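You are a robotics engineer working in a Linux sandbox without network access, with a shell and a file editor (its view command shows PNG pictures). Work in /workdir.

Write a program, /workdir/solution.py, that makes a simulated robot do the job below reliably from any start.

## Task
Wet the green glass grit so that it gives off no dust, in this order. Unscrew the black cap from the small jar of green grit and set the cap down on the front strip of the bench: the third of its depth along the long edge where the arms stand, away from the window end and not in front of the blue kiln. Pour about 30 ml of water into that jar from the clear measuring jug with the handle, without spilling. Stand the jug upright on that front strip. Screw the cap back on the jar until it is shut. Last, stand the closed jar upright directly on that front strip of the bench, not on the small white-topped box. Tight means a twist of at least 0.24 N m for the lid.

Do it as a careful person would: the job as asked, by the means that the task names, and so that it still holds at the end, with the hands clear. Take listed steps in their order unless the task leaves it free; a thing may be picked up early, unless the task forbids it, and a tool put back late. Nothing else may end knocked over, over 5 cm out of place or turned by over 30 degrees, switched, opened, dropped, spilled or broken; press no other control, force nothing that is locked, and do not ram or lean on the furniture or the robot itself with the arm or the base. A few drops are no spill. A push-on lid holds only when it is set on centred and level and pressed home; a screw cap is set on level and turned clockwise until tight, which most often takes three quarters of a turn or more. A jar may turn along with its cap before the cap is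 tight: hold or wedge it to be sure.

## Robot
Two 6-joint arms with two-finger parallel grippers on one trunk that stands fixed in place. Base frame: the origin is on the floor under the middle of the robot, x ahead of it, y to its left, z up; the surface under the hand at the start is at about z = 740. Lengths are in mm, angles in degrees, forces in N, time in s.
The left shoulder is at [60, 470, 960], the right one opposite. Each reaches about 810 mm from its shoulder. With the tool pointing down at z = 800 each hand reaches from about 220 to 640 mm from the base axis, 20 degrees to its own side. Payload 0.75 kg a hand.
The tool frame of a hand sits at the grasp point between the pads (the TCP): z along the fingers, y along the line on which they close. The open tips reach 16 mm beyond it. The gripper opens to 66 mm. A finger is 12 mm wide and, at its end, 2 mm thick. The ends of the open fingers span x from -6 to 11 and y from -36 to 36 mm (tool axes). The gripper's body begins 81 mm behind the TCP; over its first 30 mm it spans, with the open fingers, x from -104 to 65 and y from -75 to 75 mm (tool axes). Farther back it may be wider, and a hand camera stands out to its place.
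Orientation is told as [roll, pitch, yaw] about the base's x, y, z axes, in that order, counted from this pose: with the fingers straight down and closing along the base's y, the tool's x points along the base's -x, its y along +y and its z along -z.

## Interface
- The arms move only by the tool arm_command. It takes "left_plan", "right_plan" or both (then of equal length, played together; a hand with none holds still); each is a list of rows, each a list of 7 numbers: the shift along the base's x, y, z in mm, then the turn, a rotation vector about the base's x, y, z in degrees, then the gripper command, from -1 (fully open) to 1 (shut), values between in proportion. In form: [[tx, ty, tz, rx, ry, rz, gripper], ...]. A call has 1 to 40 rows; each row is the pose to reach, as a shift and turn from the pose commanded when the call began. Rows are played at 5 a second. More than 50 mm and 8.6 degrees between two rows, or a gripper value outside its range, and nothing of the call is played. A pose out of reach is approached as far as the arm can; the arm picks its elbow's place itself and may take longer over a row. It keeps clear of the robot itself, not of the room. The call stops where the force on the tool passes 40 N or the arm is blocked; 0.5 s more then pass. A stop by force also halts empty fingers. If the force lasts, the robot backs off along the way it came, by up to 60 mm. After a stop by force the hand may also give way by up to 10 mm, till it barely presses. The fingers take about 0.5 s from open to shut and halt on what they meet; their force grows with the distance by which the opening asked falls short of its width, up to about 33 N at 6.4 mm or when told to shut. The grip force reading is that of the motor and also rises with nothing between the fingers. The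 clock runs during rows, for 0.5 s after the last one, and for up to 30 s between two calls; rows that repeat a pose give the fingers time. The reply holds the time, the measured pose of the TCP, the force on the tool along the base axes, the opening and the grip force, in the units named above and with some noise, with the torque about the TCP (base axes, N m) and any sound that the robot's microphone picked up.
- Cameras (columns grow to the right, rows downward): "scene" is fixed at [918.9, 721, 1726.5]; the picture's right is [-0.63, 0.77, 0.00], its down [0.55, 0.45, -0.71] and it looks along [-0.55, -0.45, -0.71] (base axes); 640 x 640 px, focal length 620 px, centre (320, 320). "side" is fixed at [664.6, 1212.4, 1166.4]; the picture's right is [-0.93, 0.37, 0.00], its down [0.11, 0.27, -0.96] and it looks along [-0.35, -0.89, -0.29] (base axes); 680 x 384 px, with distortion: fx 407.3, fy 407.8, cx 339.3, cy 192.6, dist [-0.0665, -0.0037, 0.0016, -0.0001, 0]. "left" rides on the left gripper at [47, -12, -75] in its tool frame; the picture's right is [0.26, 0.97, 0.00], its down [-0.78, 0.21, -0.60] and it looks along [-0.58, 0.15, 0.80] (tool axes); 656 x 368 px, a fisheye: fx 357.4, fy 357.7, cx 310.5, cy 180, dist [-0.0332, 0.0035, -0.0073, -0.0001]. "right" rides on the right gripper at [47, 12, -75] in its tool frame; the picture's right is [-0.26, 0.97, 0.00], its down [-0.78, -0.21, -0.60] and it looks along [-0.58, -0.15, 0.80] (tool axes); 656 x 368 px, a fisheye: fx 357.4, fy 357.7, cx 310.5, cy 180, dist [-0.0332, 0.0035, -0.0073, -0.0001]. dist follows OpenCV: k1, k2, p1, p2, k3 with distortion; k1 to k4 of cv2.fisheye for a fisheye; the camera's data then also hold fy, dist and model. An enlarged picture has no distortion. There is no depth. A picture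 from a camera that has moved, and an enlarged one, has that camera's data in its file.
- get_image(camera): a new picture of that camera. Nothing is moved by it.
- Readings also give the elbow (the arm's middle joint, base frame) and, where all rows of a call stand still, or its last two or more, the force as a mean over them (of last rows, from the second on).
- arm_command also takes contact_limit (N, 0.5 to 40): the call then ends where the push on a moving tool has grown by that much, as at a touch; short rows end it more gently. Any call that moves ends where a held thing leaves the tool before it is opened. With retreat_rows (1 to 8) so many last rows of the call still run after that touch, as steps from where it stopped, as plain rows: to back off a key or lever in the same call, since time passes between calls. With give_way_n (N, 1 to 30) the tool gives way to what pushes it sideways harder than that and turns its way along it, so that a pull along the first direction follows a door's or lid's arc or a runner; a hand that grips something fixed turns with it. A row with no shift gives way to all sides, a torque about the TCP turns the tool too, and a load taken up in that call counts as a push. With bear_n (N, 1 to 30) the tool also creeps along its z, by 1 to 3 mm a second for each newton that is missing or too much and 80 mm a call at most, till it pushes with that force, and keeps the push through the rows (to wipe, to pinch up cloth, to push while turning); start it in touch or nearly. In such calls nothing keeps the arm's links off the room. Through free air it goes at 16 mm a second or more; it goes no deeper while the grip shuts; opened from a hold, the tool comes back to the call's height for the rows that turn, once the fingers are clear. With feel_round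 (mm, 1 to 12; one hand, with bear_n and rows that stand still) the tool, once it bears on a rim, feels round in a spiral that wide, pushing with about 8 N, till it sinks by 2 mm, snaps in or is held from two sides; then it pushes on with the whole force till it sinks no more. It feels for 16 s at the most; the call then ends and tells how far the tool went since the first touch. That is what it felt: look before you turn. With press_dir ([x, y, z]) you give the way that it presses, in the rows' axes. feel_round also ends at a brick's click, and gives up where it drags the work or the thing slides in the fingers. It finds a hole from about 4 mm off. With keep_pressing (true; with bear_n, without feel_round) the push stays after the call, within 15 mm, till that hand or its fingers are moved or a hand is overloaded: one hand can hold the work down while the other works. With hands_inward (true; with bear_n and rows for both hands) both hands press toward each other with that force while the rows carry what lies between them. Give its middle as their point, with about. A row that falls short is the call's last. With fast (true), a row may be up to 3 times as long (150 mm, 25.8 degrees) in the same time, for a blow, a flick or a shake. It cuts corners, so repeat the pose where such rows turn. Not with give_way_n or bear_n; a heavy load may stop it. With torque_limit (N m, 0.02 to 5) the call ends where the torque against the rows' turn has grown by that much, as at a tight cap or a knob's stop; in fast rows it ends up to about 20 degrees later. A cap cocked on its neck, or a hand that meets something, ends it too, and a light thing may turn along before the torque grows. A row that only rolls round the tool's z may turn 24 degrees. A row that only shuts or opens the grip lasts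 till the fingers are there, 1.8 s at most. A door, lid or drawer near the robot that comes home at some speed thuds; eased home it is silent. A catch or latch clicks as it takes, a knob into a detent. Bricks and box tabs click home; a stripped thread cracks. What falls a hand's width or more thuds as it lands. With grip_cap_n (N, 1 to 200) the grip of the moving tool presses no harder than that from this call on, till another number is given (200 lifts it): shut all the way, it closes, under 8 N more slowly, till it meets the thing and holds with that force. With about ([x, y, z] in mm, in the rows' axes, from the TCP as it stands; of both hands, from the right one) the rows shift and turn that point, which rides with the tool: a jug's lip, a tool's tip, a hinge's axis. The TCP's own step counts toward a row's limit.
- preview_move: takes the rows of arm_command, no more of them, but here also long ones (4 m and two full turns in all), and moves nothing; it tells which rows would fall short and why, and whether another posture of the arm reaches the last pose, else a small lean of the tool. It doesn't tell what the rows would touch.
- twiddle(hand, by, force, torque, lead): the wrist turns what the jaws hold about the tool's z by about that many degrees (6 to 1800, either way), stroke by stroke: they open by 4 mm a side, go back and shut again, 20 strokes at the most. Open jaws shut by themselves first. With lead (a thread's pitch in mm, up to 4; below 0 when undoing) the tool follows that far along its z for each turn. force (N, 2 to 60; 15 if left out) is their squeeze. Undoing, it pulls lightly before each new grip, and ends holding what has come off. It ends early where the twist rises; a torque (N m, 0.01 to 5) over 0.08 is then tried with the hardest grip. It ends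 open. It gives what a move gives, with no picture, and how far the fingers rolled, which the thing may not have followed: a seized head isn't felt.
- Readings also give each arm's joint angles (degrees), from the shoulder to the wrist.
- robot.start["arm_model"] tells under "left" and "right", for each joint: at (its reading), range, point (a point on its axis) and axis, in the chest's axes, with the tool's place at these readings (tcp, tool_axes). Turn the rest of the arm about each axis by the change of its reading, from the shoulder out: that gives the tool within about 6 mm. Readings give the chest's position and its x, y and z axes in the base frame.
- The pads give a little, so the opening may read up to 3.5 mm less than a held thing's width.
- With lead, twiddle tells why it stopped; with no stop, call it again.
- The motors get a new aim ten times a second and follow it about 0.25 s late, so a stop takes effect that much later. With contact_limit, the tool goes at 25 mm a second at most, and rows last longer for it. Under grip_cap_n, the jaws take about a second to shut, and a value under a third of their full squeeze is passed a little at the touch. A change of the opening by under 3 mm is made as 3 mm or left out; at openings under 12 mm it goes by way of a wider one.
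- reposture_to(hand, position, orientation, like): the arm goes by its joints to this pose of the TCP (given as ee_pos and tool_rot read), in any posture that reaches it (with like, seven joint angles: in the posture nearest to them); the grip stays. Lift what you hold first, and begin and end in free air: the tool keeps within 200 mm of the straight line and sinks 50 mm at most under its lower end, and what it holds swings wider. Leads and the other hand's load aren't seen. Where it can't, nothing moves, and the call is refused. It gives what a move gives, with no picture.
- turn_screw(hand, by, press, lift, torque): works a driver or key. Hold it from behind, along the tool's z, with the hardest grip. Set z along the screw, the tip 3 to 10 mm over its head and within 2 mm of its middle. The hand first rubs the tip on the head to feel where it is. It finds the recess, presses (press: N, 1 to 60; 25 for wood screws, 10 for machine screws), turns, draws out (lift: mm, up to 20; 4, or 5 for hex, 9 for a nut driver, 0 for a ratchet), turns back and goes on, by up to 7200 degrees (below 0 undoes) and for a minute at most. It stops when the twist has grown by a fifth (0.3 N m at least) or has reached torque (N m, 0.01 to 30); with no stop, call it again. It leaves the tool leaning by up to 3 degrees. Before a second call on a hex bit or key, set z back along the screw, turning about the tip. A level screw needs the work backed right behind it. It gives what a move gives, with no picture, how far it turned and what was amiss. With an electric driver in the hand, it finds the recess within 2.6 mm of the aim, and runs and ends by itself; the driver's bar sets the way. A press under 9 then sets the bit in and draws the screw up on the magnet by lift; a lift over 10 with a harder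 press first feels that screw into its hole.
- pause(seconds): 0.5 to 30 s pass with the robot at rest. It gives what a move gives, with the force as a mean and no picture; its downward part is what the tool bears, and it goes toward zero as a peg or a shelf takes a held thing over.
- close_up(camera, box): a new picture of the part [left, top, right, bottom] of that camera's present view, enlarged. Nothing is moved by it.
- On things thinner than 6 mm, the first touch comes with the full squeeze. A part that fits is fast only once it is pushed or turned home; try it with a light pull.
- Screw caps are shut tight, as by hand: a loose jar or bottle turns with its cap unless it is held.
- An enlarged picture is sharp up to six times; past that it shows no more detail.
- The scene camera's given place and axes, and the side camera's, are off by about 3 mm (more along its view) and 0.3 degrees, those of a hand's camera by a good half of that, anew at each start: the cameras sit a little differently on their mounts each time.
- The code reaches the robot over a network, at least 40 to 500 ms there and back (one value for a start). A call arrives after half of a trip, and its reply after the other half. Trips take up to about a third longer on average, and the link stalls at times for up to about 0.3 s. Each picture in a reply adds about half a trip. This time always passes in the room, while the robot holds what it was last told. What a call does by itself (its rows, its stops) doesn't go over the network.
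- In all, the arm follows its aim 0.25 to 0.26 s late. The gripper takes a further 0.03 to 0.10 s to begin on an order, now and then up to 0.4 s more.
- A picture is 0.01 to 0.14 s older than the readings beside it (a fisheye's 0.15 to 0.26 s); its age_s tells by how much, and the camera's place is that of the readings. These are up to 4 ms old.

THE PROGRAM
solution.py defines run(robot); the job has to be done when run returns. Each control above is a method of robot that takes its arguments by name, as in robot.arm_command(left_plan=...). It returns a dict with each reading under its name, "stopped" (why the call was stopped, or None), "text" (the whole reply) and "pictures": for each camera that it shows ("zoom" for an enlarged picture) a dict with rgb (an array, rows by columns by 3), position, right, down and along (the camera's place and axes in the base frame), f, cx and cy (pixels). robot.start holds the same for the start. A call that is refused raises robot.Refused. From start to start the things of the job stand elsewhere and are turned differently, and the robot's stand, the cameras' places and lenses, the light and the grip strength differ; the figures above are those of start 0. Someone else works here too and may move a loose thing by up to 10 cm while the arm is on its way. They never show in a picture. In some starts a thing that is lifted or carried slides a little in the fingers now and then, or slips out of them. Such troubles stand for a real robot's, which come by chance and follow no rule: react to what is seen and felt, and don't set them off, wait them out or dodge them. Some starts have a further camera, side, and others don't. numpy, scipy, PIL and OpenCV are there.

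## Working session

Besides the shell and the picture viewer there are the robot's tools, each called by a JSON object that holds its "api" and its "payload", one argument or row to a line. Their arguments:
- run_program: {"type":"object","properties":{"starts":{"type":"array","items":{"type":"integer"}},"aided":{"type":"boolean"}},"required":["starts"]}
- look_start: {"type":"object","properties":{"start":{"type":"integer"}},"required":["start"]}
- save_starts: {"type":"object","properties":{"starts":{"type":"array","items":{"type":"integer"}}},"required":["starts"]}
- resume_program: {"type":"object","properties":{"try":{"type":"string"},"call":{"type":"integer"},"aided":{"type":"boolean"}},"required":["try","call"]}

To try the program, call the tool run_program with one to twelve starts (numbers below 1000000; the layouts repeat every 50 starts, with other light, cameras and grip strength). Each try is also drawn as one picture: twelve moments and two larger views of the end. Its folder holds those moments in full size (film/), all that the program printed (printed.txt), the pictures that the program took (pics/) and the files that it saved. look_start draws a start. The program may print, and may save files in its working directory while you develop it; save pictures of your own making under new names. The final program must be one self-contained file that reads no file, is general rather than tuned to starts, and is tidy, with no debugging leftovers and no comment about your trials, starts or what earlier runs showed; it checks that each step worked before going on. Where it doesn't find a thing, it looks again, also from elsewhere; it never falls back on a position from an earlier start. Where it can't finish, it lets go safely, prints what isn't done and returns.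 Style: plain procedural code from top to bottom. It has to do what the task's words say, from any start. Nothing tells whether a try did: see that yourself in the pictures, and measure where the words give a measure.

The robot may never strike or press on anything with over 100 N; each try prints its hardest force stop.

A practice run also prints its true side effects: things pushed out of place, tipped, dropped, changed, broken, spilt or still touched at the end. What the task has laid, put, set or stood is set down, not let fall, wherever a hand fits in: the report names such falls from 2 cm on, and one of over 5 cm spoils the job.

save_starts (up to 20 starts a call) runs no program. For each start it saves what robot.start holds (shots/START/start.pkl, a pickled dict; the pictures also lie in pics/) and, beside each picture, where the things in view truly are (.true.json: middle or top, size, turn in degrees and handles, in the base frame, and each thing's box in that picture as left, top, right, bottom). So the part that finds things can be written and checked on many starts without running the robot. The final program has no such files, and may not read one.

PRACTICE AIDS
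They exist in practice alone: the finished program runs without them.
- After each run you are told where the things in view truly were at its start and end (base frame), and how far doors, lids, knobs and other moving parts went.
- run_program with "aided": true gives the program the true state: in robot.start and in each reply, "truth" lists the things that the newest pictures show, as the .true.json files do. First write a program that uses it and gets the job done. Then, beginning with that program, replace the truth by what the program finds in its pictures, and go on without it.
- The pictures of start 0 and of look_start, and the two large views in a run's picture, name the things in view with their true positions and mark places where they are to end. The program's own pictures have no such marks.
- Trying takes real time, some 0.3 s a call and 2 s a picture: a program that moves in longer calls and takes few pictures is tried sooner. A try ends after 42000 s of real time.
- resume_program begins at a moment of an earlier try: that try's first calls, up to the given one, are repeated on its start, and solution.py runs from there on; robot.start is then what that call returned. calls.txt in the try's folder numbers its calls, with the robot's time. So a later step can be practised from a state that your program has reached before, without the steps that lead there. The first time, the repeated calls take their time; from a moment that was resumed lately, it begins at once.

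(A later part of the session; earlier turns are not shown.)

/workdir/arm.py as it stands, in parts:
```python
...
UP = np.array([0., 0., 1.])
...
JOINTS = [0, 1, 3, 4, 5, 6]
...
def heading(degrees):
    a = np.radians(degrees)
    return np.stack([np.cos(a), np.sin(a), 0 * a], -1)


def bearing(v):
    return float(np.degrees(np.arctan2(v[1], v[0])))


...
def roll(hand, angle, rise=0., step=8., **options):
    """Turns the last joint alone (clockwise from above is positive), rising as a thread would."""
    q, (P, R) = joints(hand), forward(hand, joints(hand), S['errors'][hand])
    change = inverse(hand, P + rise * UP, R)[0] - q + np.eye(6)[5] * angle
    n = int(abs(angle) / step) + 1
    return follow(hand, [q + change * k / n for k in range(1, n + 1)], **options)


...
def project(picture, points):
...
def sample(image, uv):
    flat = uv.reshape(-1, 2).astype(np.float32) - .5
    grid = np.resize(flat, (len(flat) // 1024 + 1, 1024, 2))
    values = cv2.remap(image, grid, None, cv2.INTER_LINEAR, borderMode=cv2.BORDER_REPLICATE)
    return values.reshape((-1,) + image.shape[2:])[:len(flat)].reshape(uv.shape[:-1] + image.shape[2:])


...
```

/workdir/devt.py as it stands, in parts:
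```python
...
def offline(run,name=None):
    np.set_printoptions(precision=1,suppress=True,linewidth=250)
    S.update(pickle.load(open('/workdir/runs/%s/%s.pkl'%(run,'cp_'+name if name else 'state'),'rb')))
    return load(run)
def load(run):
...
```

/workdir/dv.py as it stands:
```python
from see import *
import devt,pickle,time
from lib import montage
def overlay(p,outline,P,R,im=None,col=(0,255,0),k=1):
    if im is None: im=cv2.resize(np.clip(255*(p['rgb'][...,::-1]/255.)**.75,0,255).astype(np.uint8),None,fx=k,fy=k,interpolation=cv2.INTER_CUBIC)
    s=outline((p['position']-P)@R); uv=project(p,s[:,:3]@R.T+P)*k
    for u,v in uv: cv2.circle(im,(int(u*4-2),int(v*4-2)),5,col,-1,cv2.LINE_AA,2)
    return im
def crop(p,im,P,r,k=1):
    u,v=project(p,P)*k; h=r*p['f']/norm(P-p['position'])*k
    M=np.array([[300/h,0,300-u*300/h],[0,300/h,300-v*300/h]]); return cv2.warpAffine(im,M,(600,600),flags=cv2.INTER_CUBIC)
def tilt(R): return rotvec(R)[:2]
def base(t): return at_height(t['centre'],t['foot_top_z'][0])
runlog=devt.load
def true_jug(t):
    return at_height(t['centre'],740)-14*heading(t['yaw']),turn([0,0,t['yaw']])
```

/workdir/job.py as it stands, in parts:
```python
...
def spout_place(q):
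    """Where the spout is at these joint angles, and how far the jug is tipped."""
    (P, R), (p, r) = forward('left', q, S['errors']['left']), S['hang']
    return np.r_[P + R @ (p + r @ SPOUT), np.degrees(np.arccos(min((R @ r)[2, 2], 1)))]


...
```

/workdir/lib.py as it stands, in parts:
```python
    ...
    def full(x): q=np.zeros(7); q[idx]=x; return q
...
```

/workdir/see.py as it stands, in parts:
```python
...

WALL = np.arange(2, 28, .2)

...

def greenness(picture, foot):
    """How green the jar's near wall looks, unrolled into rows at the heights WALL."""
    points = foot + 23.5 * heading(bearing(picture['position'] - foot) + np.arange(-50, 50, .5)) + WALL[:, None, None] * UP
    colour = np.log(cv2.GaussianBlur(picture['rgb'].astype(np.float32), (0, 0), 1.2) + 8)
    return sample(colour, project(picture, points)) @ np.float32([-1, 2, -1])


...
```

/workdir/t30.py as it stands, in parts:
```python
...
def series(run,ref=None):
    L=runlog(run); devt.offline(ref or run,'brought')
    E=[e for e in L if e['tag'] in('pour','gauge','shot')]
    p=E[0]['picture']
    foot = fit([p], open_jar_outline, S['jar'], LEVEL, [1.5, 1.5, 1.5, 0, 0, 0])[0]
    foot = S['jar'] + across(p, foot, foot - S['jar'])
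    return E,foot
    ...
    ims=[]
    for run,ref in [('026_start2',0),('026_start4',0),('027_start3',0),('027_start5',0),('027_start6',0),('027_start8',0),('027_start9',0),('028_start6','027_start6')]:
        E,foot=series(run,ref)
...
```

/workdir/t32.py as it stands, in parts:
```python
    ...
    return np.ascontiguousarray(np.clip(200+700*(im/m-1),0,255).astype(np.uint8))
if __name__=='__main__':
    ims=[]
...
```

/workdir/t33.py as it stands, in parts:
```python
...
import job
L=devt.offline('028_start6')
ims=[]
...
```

View /workdir/view/a.png

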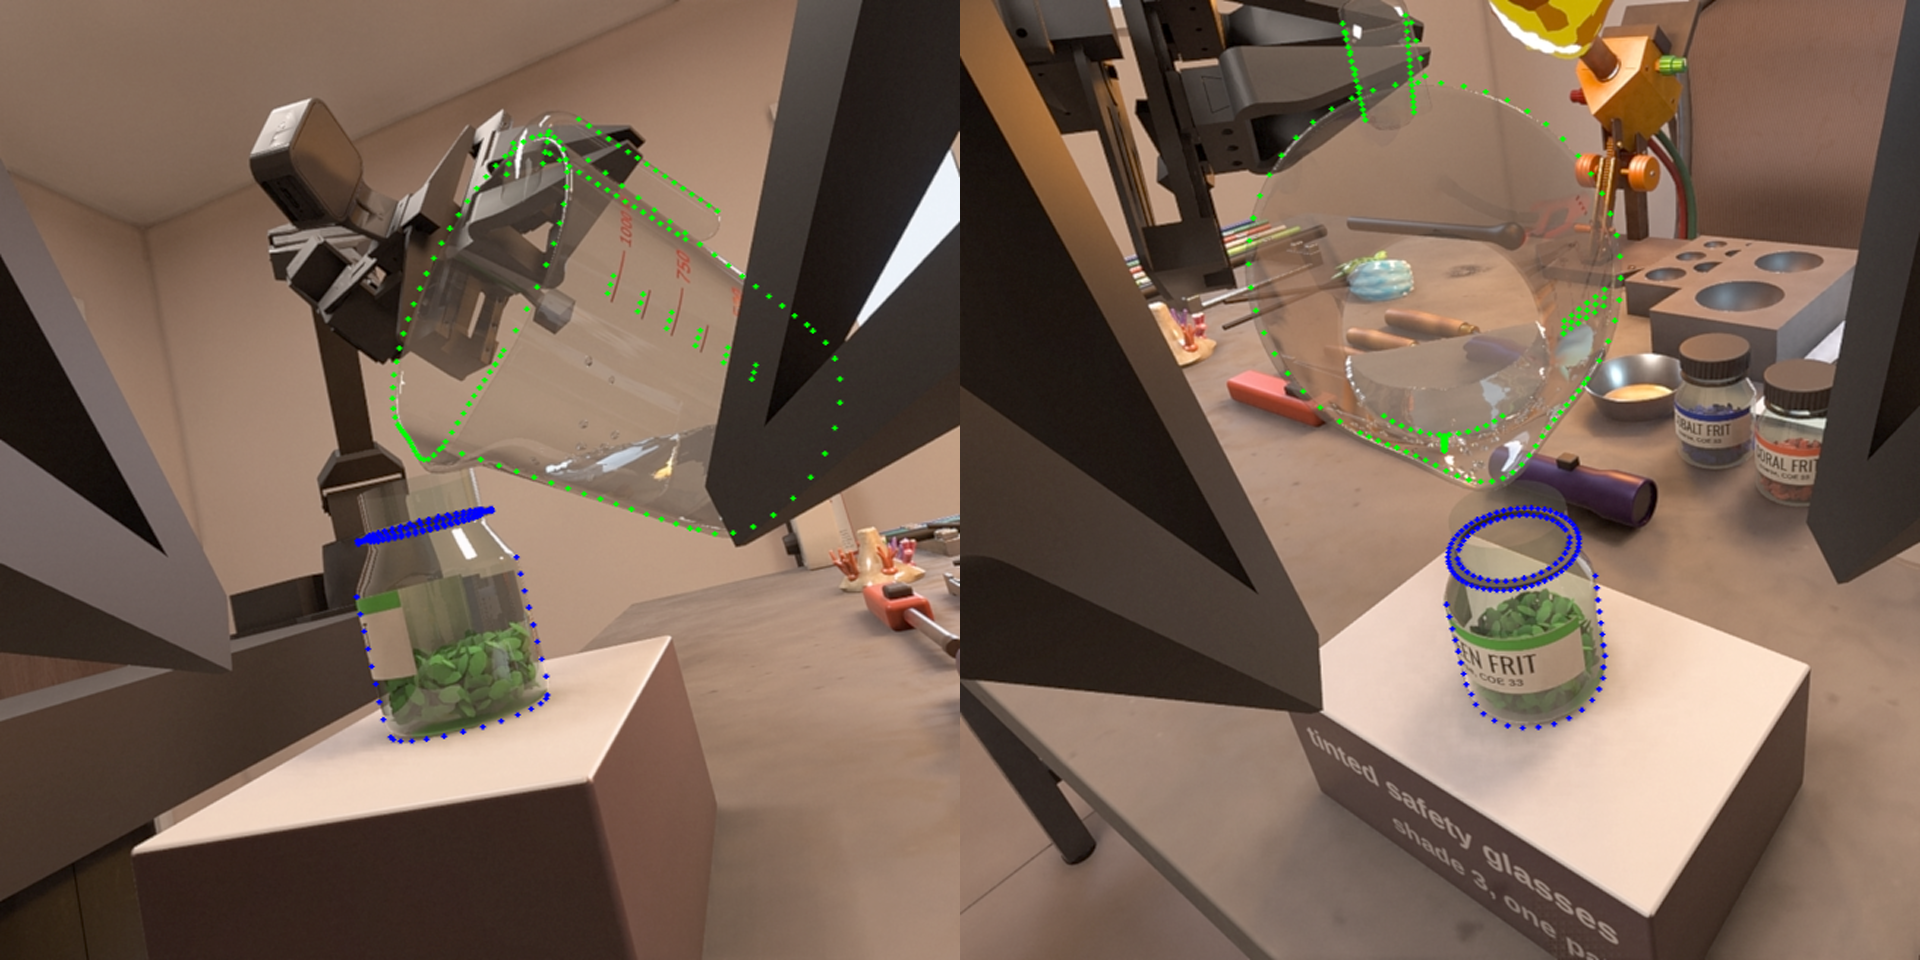

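```bash
cd /workdir && cat > t34.py <<'E'
from dv import *
import sys,t30
W=np.arange(1,44,.2)
def wall(picture, foot):
    points = foot + 23.5 * heading(bearing(picture['position'] - foot) + np.arange(-50, 50, .5)) + W[:, None, None] * UP
    colour = np.log(cv2.GaussianBlur(picture['rgb'].astype(np.float32), (0, 0), 1.2) + 8)
    return sample(colour, project(picture, points))
G=np.float32([-1,2,-1])
def reg(before, now):
    scores = cv2.matchTemplate(now@G, (before@G)[8:-8, 8:-8], cv2.TM_CCOEFF_NORMED)
    _, alike, _, peak = cv2.minMaxLoc(cv2.resize(scores, None, fx=5, fy=5, interpolation=cv2.INTER_CUBIC))
    u, v = 8 - (np.array(peak) - 2) / 5
    return cv2.warpAffine(now, np.float32([[1, 0, u], [0, 1, v]]), now.shape[1::-1], borderMode=cv2.BORDER_REPLICATE), alike
def profiles(before,now):
    b,n=before@G,now@G
    green = b - np.percentile(b[W<25], 10)
    weight = np.clip(green, 0, .5) ** 2
    paled = (np.clip((b - n) / np.maximum(green, .15), -.1, .7) * weight).sum(1) / (weight.sum(1) + 2)
    d=(now-before).mean(2); d-=np.median(d[W>24])
    up=np.roll(cv2.blur(d,(1,7)),-20,0); 
    band=np.percentile(d-up,[30,50],axis=1)
    return paled,band,d
if __name__=='__main__':
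    rows=[]
    for run,ref,sl in [('027_start5',0,slice(-9,None)),('027_start9',0,slice(-9,None)),('027_start8',0,slice(-9,None)),('028_start6','027_start6',slice(-9,None))]:
        E,foot=t30.series(run,ref); before=wall(E[0]['picture'],foot); ims=[]
        for e in E[sl]:
            now,c=reg(before,wall(e['picture'],foot)); paled,band,d=profiles(before,now)
            im=np.ascontiguousarray(cv2.resize(np.clip(110+300*(now-before),0,255).astype(np.uint8)[::-1,:,::-1],(130,344)))
            pl=np.full((344,90,3),40,np.uint8)
            for z in range(5,44,5): y=int(344-(z-1)*8); pl[y]=90; cv2.putText(pl,str(z),(70,y),0,.4,(255,255,255),1)
            for a in (0,.25,.5): pl[:,int(10+a*140)]=90
            for pr,col in ((paled*(W<27),(0,255,255)),(band[0]*(W>20),(0,0,255)),(band[1]*(W>20),(255,160,0))): cv2.polylines(pl,[np.int32(np.c_[10+pr*140,344-(W-1)*8])],False,col,1)
            im=np.hstack([im,pl]); cv2.putText(im,'%.1f %.2f'%(e['now']['t'],c),(2,12),0,.45,(0,255,0),1); ims.append(im)
        ims+=[0*ims[0]]*(9-len(ims)); rows.append(np.hstack(ims))
    cv2.imwrite('view/a.png',np.vstack(rows))
E
python t34.py
```

```text
(no output)
```

View /workdir/view/a.png

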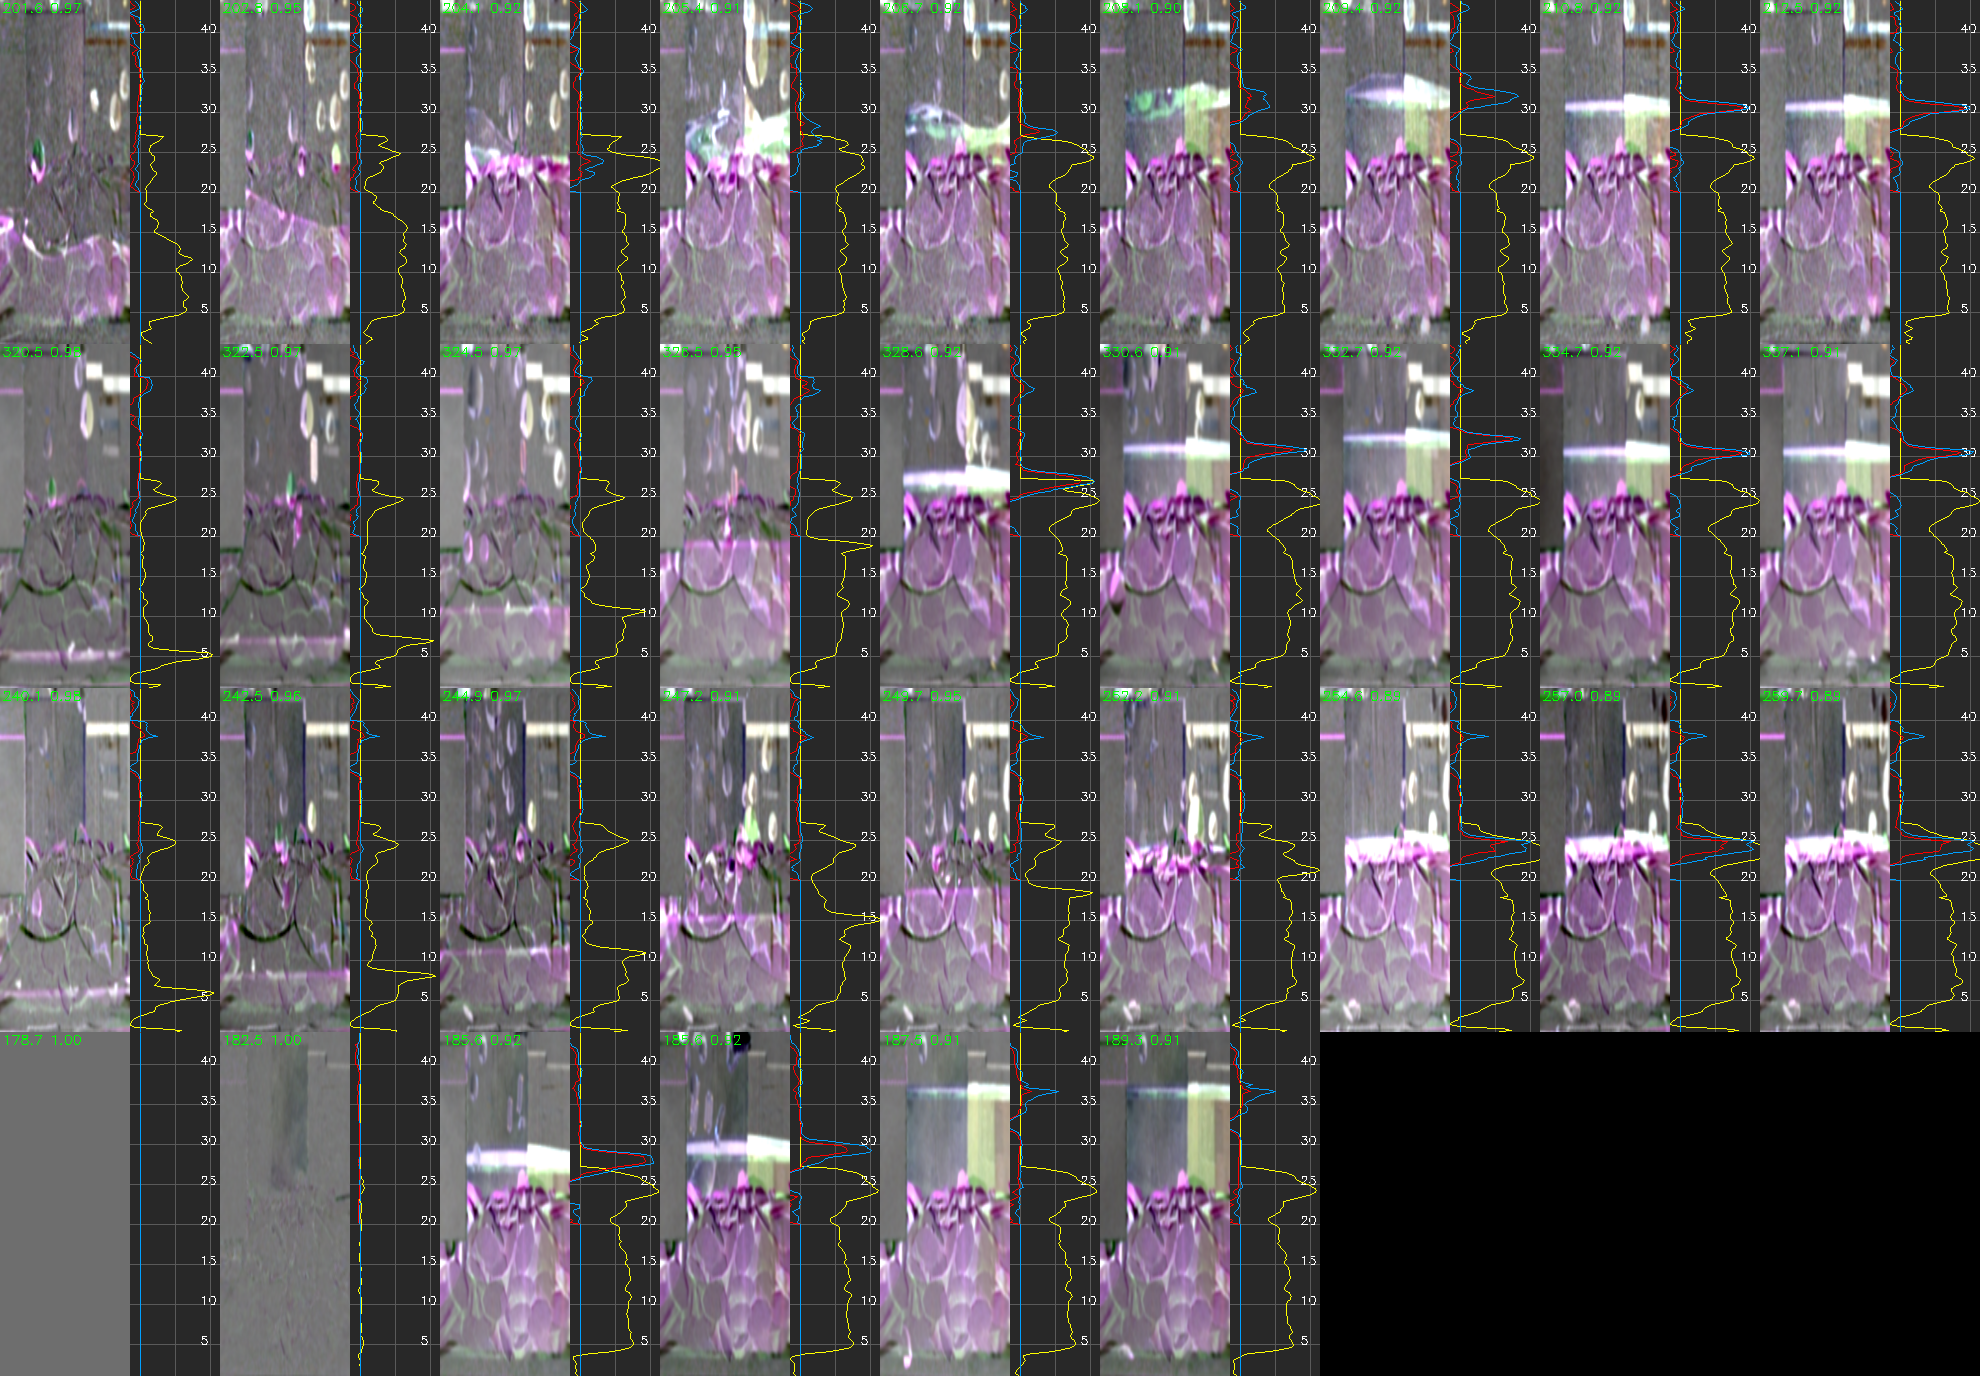

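```bash
cd /workdir && python - <<'E'
import re
s=open('see.py').read()
a=s.index('def greenness'); 
s=s[:a]+'''def unrolled(picture, foot):
    """The logarithm of the colours on the jar's near wall, in rows at the heights WALL."""
    points = foot + 23.5 * heading(bearing(picture['position'] - foot) + np.arange(-50, 50, .5)) + WALL[:, None, None] * UP
    return sample(np.log(cv2.GaussianBlur(picture['rgb'].astype(np.float32), (0, 0), 1.2) + 8), project(picture, points))


def register(before, now):
    """The second image shifted onto the first, and how alike they are."""
    scores = cv2.matchTemplate(now @ GREEN, (before @ GREEN)[8:-8, 8:-8], cv2.TM_CCOEFF_NORMED)
    _, alike, _, peak = cv2.minMaxLoc(cv2.resize(scores, None, fx=5, fy=5, interpolation=cv2.INTER_CUBIC))
    u, v = 8 - (np.array(peak) - 2) / 5
    return cv2.warpAffine(now, np.float32([[1, 0, u], [0, 1, v]]), now.shape[1::-1], borderMode=cv2.BORDER_REPLICATE), alike


def water_line(before, now, least):
    """The height of the water: grit pales under it, most of all at its edge, and over the grit it shows as a bright band."""
    green = before @ GREEN - np.percentile((before @ GREEN)[WALL < GRIT], 10)
    weight = np.clip(green, 0, .5) ** 2 * (WALL < GRIT)[:, None]
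    paled = (np.clip((before - now) @ GREEN / np.maximum(green, .15), -.1, .7) * weight).sum(1) / (weight.sum(1) + 2)
    score = paled + .03 * np.cumsum((np.clip(paled, 0, .28) - .16) * (WALL > least)) - (WALL < least - 1)
    level = max(WALL[score.argmax()], least) if paled[score.argmax()] > .25 else least
    if level < GRIT - 3:
        return level
    lighter = cv2.blur((now - before).mean(2), (1, 5))
    band = np.clip(lighter[:-20] - lighter[20:], -.1, .3).mean(1) * (WALL[:-20] > GRIT)
    return max(WALL[band.argmax()] - 1, level) if band.max() > .07 else level
'''
s=s.replace("WALL = np.arange(2, 28, .2)","WALL = np.arange(2, 42, .2)\nGRIT = 23.\nGREEN = np.float32([-1, 2, -1])")
open('see.py','w').write(s)
E
cat > t35.py <<'E'
from dv import *
import t30,job,re
D={}
for run,ref in [('026_start2',0),('026_start4',0),('027_start3',0),('027_start5',0),('027_start6',0),('027_start8',0),('027_start9',0),('028_start6','027_start6')]:
    E,foot=t30.series(run,ref); devt.offline(run,None if ref else 'poured'); before=unrolled(E[0]['picture'],foot)
    T={int(l.split()[0]):float(l.split()[1]) for l in open('runs/%s/calls.txt'%run) if l[0].isdigit()}
    rows=[]
    for e in E[1:]:
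        now,c=register(before,unrolled(e['picture'],foot)); q=np.array(e['now']['left_joint angles'])[JOINTS]
        rows.append((e['now']['t'],T.get(e['call'],e['now']['t']),job.spout_place(q)[3],e['truth']['measuring jug']['tilt'],water_line(before,now,2.4),e['picture'].get('age_s',0)))
    D[run]=np.array(rows); print(run); print(np.array2string(D[run][-16:].T,precision=1,max_line_width=200))
pickle.dump(D,open('flow.pkl','wb'))
E
python t35.py; tail -12 runs/028_start6/calls.txt
```

```text
026_start2
[[143.  144.1 145.4 146.5 147.6 148.7 149.9 151.  152.1 153.3 154.4 155.8 157.2 158.6 159.8 163. ]
 [143.1 144.2 145.5 146.6 147.7 148.8 150.1 151.2 152.3 153.5 154.6 156.  157.3 158.7 159.9 163.2]
 [ 62.1  63.2  64.5  65.8  66.6  67.6  69.6  70.4  71.3  73.   73.1  73.1  73.1  73.1  73.8  69.9]
 [ 62.   63.   64.   65.   66.   67.   69.   70.   71.   73.   73.   73.   73.   73.   73.   69. ]
 [  2.4   2.4   2.4   2.4   2.4   2.4   2.4   2.4   3.2   4.6  10.   13.8  15.8  16.6  18.   22. ]
 [  0.2   0.2   0.2   0.2   0.2   0.2   0.2   0.2   0.2   0.2   0.2   0.2   0.2   0.2   0.2   0.2]]
026_start4
[[135.7 136.7 137.6 138.5 139.5 140.4 141.4 142.3 143.3 144.5 145.7 148.7 149.7 150.6 151.7 154.7]
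 [135.8 136.7 137.7 138.6 139.6 140.5 141.4 142.4 143.3 144.6 145.8 148.8 149.8 150.7 151.7 154.8]
 [ 62.3  62.4  65.1  65.4  66.6  68.3  69.3  70.1  71.5  71.5  71.5  67.7  70.4  71.3  71.7  67.5]
 [ 61.   61.   64.   64.   66.   67.   68.   69.   71.   71.   71.   67.   70.   70.   71.   67. ]
 [  2.4   2.4   2.4   2.4   2.4   3.4   3.2   3.2   6.   12.4  16.2  17.4  17.4  17.4  18.6  19.8]
 [  0.2   0.2   0.2   0.2   0.2   0.2   0.2   0.2   0.2   0.2   0.2   0.2   0.2   0.2   0.2   0.2]]
027_start3
[[206.2 207.5 208.9 210.2 211.5 212.9 214.2 215.6 216.9 218.2 219.5 220.9 222.3 223.7 225.  226.8]
 [206.2 207.6 208.9 210.3 211.6 213.  214.3 215.6 217.  218.3 219.6 220.9 222.4 223.8 225.1 226.9]
 [ 67.5  68.7  69.5  70.3  71.5  72.4  72.7  73.2  74.2  74.5  75.   75.4  75.5  75.5  72.   72. ]
 [ 65.   66.   67.   68.   69.   70.   70.   71.   72.   72.   73.   73.   73.   73.   69.   69. ]
 [  2.4   2.4   2.4   2.4   2.4   4.8   5.2   6.2   6.8   9.2  13.4  15.6  18.8  19.6  20.8  20.8]
 [  0.2   0.2   0.2   0.2   0.2   0.2   0.2   0.2   0.2   0.2   0.2   0.2   0.2   0.2   0.2   0.2]]
027_start5
[[192.6 193.9 195.2 196.4 197.7 199.  200.3 201.6 202.8 204.1 205.4 206.7 208.1 209.4 210.8 212.5]
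 [192.7 193.9 195.2 196.5 197.8 199.1 200.3 201.6 202.9 204.2 205.5 206.8 208.1 209.5 210.8 212.5]
 [ 66.1  68.1  68.7  69.7  70.3  71.1  71.   71.8  72.7  73.1  73.5  74.1  74.1  74.1  70.2  70.1]
 [ 65.   67.   68.   69.   69.   70.   70.   71.   72.   72.   73.   73.   73.   73.   69.   69. ]
 [  2.4   2.4   2.4   4.4   6.    8.6  11.6  11.6  15.6  22.8  25.8  26.6  31.2  31.   29.6  29.4]
 [  0.2   0.2   0.2   0.2   0.2   0.2   0.2   0.2   0.2   0.2   0.2   0.2   0.2   0.2   0.2   0.2]]
027_start6
[[169.9 171.2 172.7 174.  175.4 176.7 178.1 179.5 180.9 182.3 183.7 185.  186.5 187.9 189.3 191. ]
 [170.  171.3 172.8 174.1 175.5 176.8 178.2 179.6 181.  182.4 183.7 185.1 186.6 188.  189.4 191.1]
 [ 65.6  66.   67.2  68.1  69.3  69.8  70.5  70.9  71.8  72.2  72.6  72.8  72.9  73.   69.9  69.7]
 [ 64.   64.   65.   66.   67.   68.   68.   69.   69.   70.   70.   70.   70.   71.   67.   67. ]
 [  2.4   2.4   2.4   2.4   2.4   4.4   4.6   5.8   7.8  11.2  14.   15.8  18.4  32.   23.4  23.6]
 [  0.2   0.2   0.2   0.2   0.2   0.2   0.2   0.2   0.2   0.2   0.2   0.2   0.2   0.2   0.2   0.2]]
027_start8
[[223.4 225.8 228.4 230.8 233.1 235.4 237.7 240.1 242.5 244.9 247.2 249.7 252.2 254.6 257.  259.7]
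 [223.9 226.3 228.9 231.3 233.5 235.9 238.3 240.6 243.1 245.4 247.8 250.2 252.7 255.1 257.4 260.2]
 [ 66.2  67.2  68.5  68.9  70.2  71.3  71.9  72.7  73.   73.4  74.   74.4  74.6  74.7  70.8  70.8]
 [ 65.   66.   67.   67.   69.   70.   71.   71.   72.   72.   73.   73.   73.   73.   69.   69. ]
 [  2.4   2.4   2.4   2.4   2.4   2.4   4.6   6.    8.2  11.   15.2  18.4  36.8  23.4  23.4  23.4]
 [  0.2   0.2   0.2   0.2   0.2   0.2   0.2   0.2   0.2   0.2   0.2   0.2   0.2   0.2   0.2   0.2]]
027_start9
[[306.5 308.5 310.5 312.5 314.5 316.5 318.5 320.5 322.5 324.5 326.5 328.6 330.6 332.7 334.7 337.1]
 [306.9 308.9 310.9 312.9 314.9 316.9 318.9 320.9 322.9 324.9 326.9 328.9 331.  333.1 335.1 337.4]
 [ 64.   64.2  65.9  66.8  67.3  68.6  69.2  70.7  71.8  72.9  73.7  74.7  74.9  74.9  71.4  71.1]
 [ 63.   63.   65.   66.   66.   68.   68.   70.   71.   72.   73.   74.   74.   74.   70.   70. ]
 [  4.8   4.8   4.8   4.8   4.8   4.8   2.4   5.2   7.   10.6  18.8  26.2  29.8  31.2  29.4  29.4]
 [  0.3   0.2   0.2   0.2   0.2   0.2   0.2   0.2   0.3   0.2   0.2   0.2   0.3   0.2   0.3   0.2]]
028_start6
[[182.5 185.6 185.6 187.5 189.3]
 [182.5 185.7 185.8 187.6 189.4]
 [ 68.1  73.6  73.6  64.5  64.1]
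 [ 69.   74.   74.   65.   65. ]
 [  2.4  27.2  28.4  35.4  35.4]
 [  0.2   0.2   0.2   0.2   0.2]]
108 177.0 s close_up
109 178.7 s arm_command
110 178.8 s close_up
111 182.5 s arm_command
112 182.5 s close_up
113 185.6 s arm_command
114 185.7 s close_up
115 185.8 s close_up
116 187.5 s arm_command
117 187.6 s close_up
118 189.3 s pause
119 189.4 s close_up
```

```bash
cd /workdir && cat > t36.py <<'E'
import numpy as np,pickle
from scipy.optimize import least_squares
np.set_printoptions(precision=1,suppress=True,linewidth=200)
D=pickle.load(open('flow.pkl','rb'))
D['027_start6'][-3,4]=21; D['027_start8'][-4,4]=21; D['027_start9']=D['027_start9'][-10:]; D['026_start2'][-1,4]=20.3
keep={'026_start2':.88,'026_start4':.9,'027_start3':.75,'027_start5':.85,'027_start6':.8,'027_start8':.7,'027_start9':.85,'028_start6':.96}
def vol(l): return np.interp(l,[2.4,3,22.5,42],[0,.2,20.5,20.5+19.5*2.05])
def sim(d,t0,k,n,slope,lag,run):
    t=np.arange(d[0,0]-1,d[-1,1]+.1,.02); ts,vs=[],[]
    for i in range(1,len(d)):
        dur=.6
        if run=='028_start6': dur={1:2.4,3:1.0}.get(i,.1)
        if run.startswith('026'): dur=.3
        if d[i,0]>d[i-1,0]: ts+=[max(d[i,0]-.25-dur,ts[-1]+.01 if ts else 0),d[i,0]-.25]; vs+=[d[i-1,2],d[i,2]]
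    th=np.interp(t,ts,vs); V=0; out=[]
    for a in th:
        E=max(slope*(a-t0)-V,0); V+=.02*k*(E/15)**n; out.append(V)
    return np.interp(d[:,1]-.25-lag,t,out)*keep[run]
runs=list(D)
def res(x,pr=False):
    r=[]
    for run,t0 in zip(runs,x[4:]):
        d=D[run][-14:]; s=sim(d,t0,*x[:4],run); v=vol(d[:,4]); r+=list((s-v)/(1+.06*v))
        if pr: print(run,round(t0,1)); print(v); print(s)
    return np.r_[r,(x[2]-11.5)/.5,(x[3]-.15)/.1]
x=np.r_[2.2,1.8,11.5,.15,70.5,68.5,72,69,69.5,71,70,67.5]
x=least_squares(res,x,loss='soft_l1').x; print(np.round(x,2).tolist()); res(x,True)
E
python t36.py
```

```text
[0.0, 8.25, 10.9, 0.12, 64.12, 62.51, 65.49, 62.29, 63.03, 64.61, 63.31, 60.31]
026_start2 64.1
[ 0.   0.   0.   0.   0.   0.   0.4  1.9  7.5 11.4 13.5 14.4 15.8 18.2]
[ 0.   0.   0.   0.   0.   0.2  0.7  2.5  6.5 10.1 12.6 14.6 16.2 21.5]
026_start4 62.5
[ 0.   0.   0.   0.6  0.4  0.4  3.3 10.  13.9 15.2 15.2 15.2 16.4 17.7]
[ 0.   0.   0.   0.   0.2  0.9  2.2  7.5 10.7 15.5 15.5 15.9 16.9 20.1]
027_start3 65.5
[ 0.   0.   0.   2.1  2.5  3.5  4.2  6.7 11.  13.3 16.6 17.5 18.7 18.7]
[ 0.   0.   0.1  0.5  1.2  2.2  4.   7.   9.9 13.  16.4 18.8 19.9 19.9]
027_start5 62.3
[ 0.   1.7  3.3  6.   9.2  9.2 13.3 21.1 27.3 28.9 38.3 37.9 35.1 34.6]
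[ 0.2  0.9  2.5  5.1  8.1 10.7 15.1 20.5 25.1 29.7 34.  37.1 38.7 38.7]
027_start6 63.0
[ 0.   0.   0.   1.7  1.9  3.1  5.2  8.7 11.7 13.5 16.2 18.9 22.3 22.8]
[ 0.   0.   0.2  0.6  1.4  2.9  5.   8.3 11.4 14.7 17.8 20.1 21.5 21.5]
027_start8 64.6
[ 0.   0.   0.   0.   1.9  3.3  5.6  8.5 12.9 16.2 18.9 22.3 22.3 22.3]
[ 0.   0.   0.1  0.5  1.7  3.6  6.4  9.  12.1 15.6 18.8 21.3 22.5 22.5]
027_start9 63.3
[ 0.   2.5  4.4  8.1 16.6 28.1 35.5 38.3 34.6 34.6]
[ 0.2  1.   3.9  9.7 16.9 24.5 31.8 36.2 38.  38. ]
028_start6 60.3
[ 0.  30.1 32.6 46.9 46.9]
[ 1.3 31.3 33.3 44.2 44.2]/workdir/t36.py:17: RuntimeWarning: overflow encountered in scalar power
  E=max(slope*(a-t0)-V,0); V+=.02*k*(E/15)**n; out.append(V)
```

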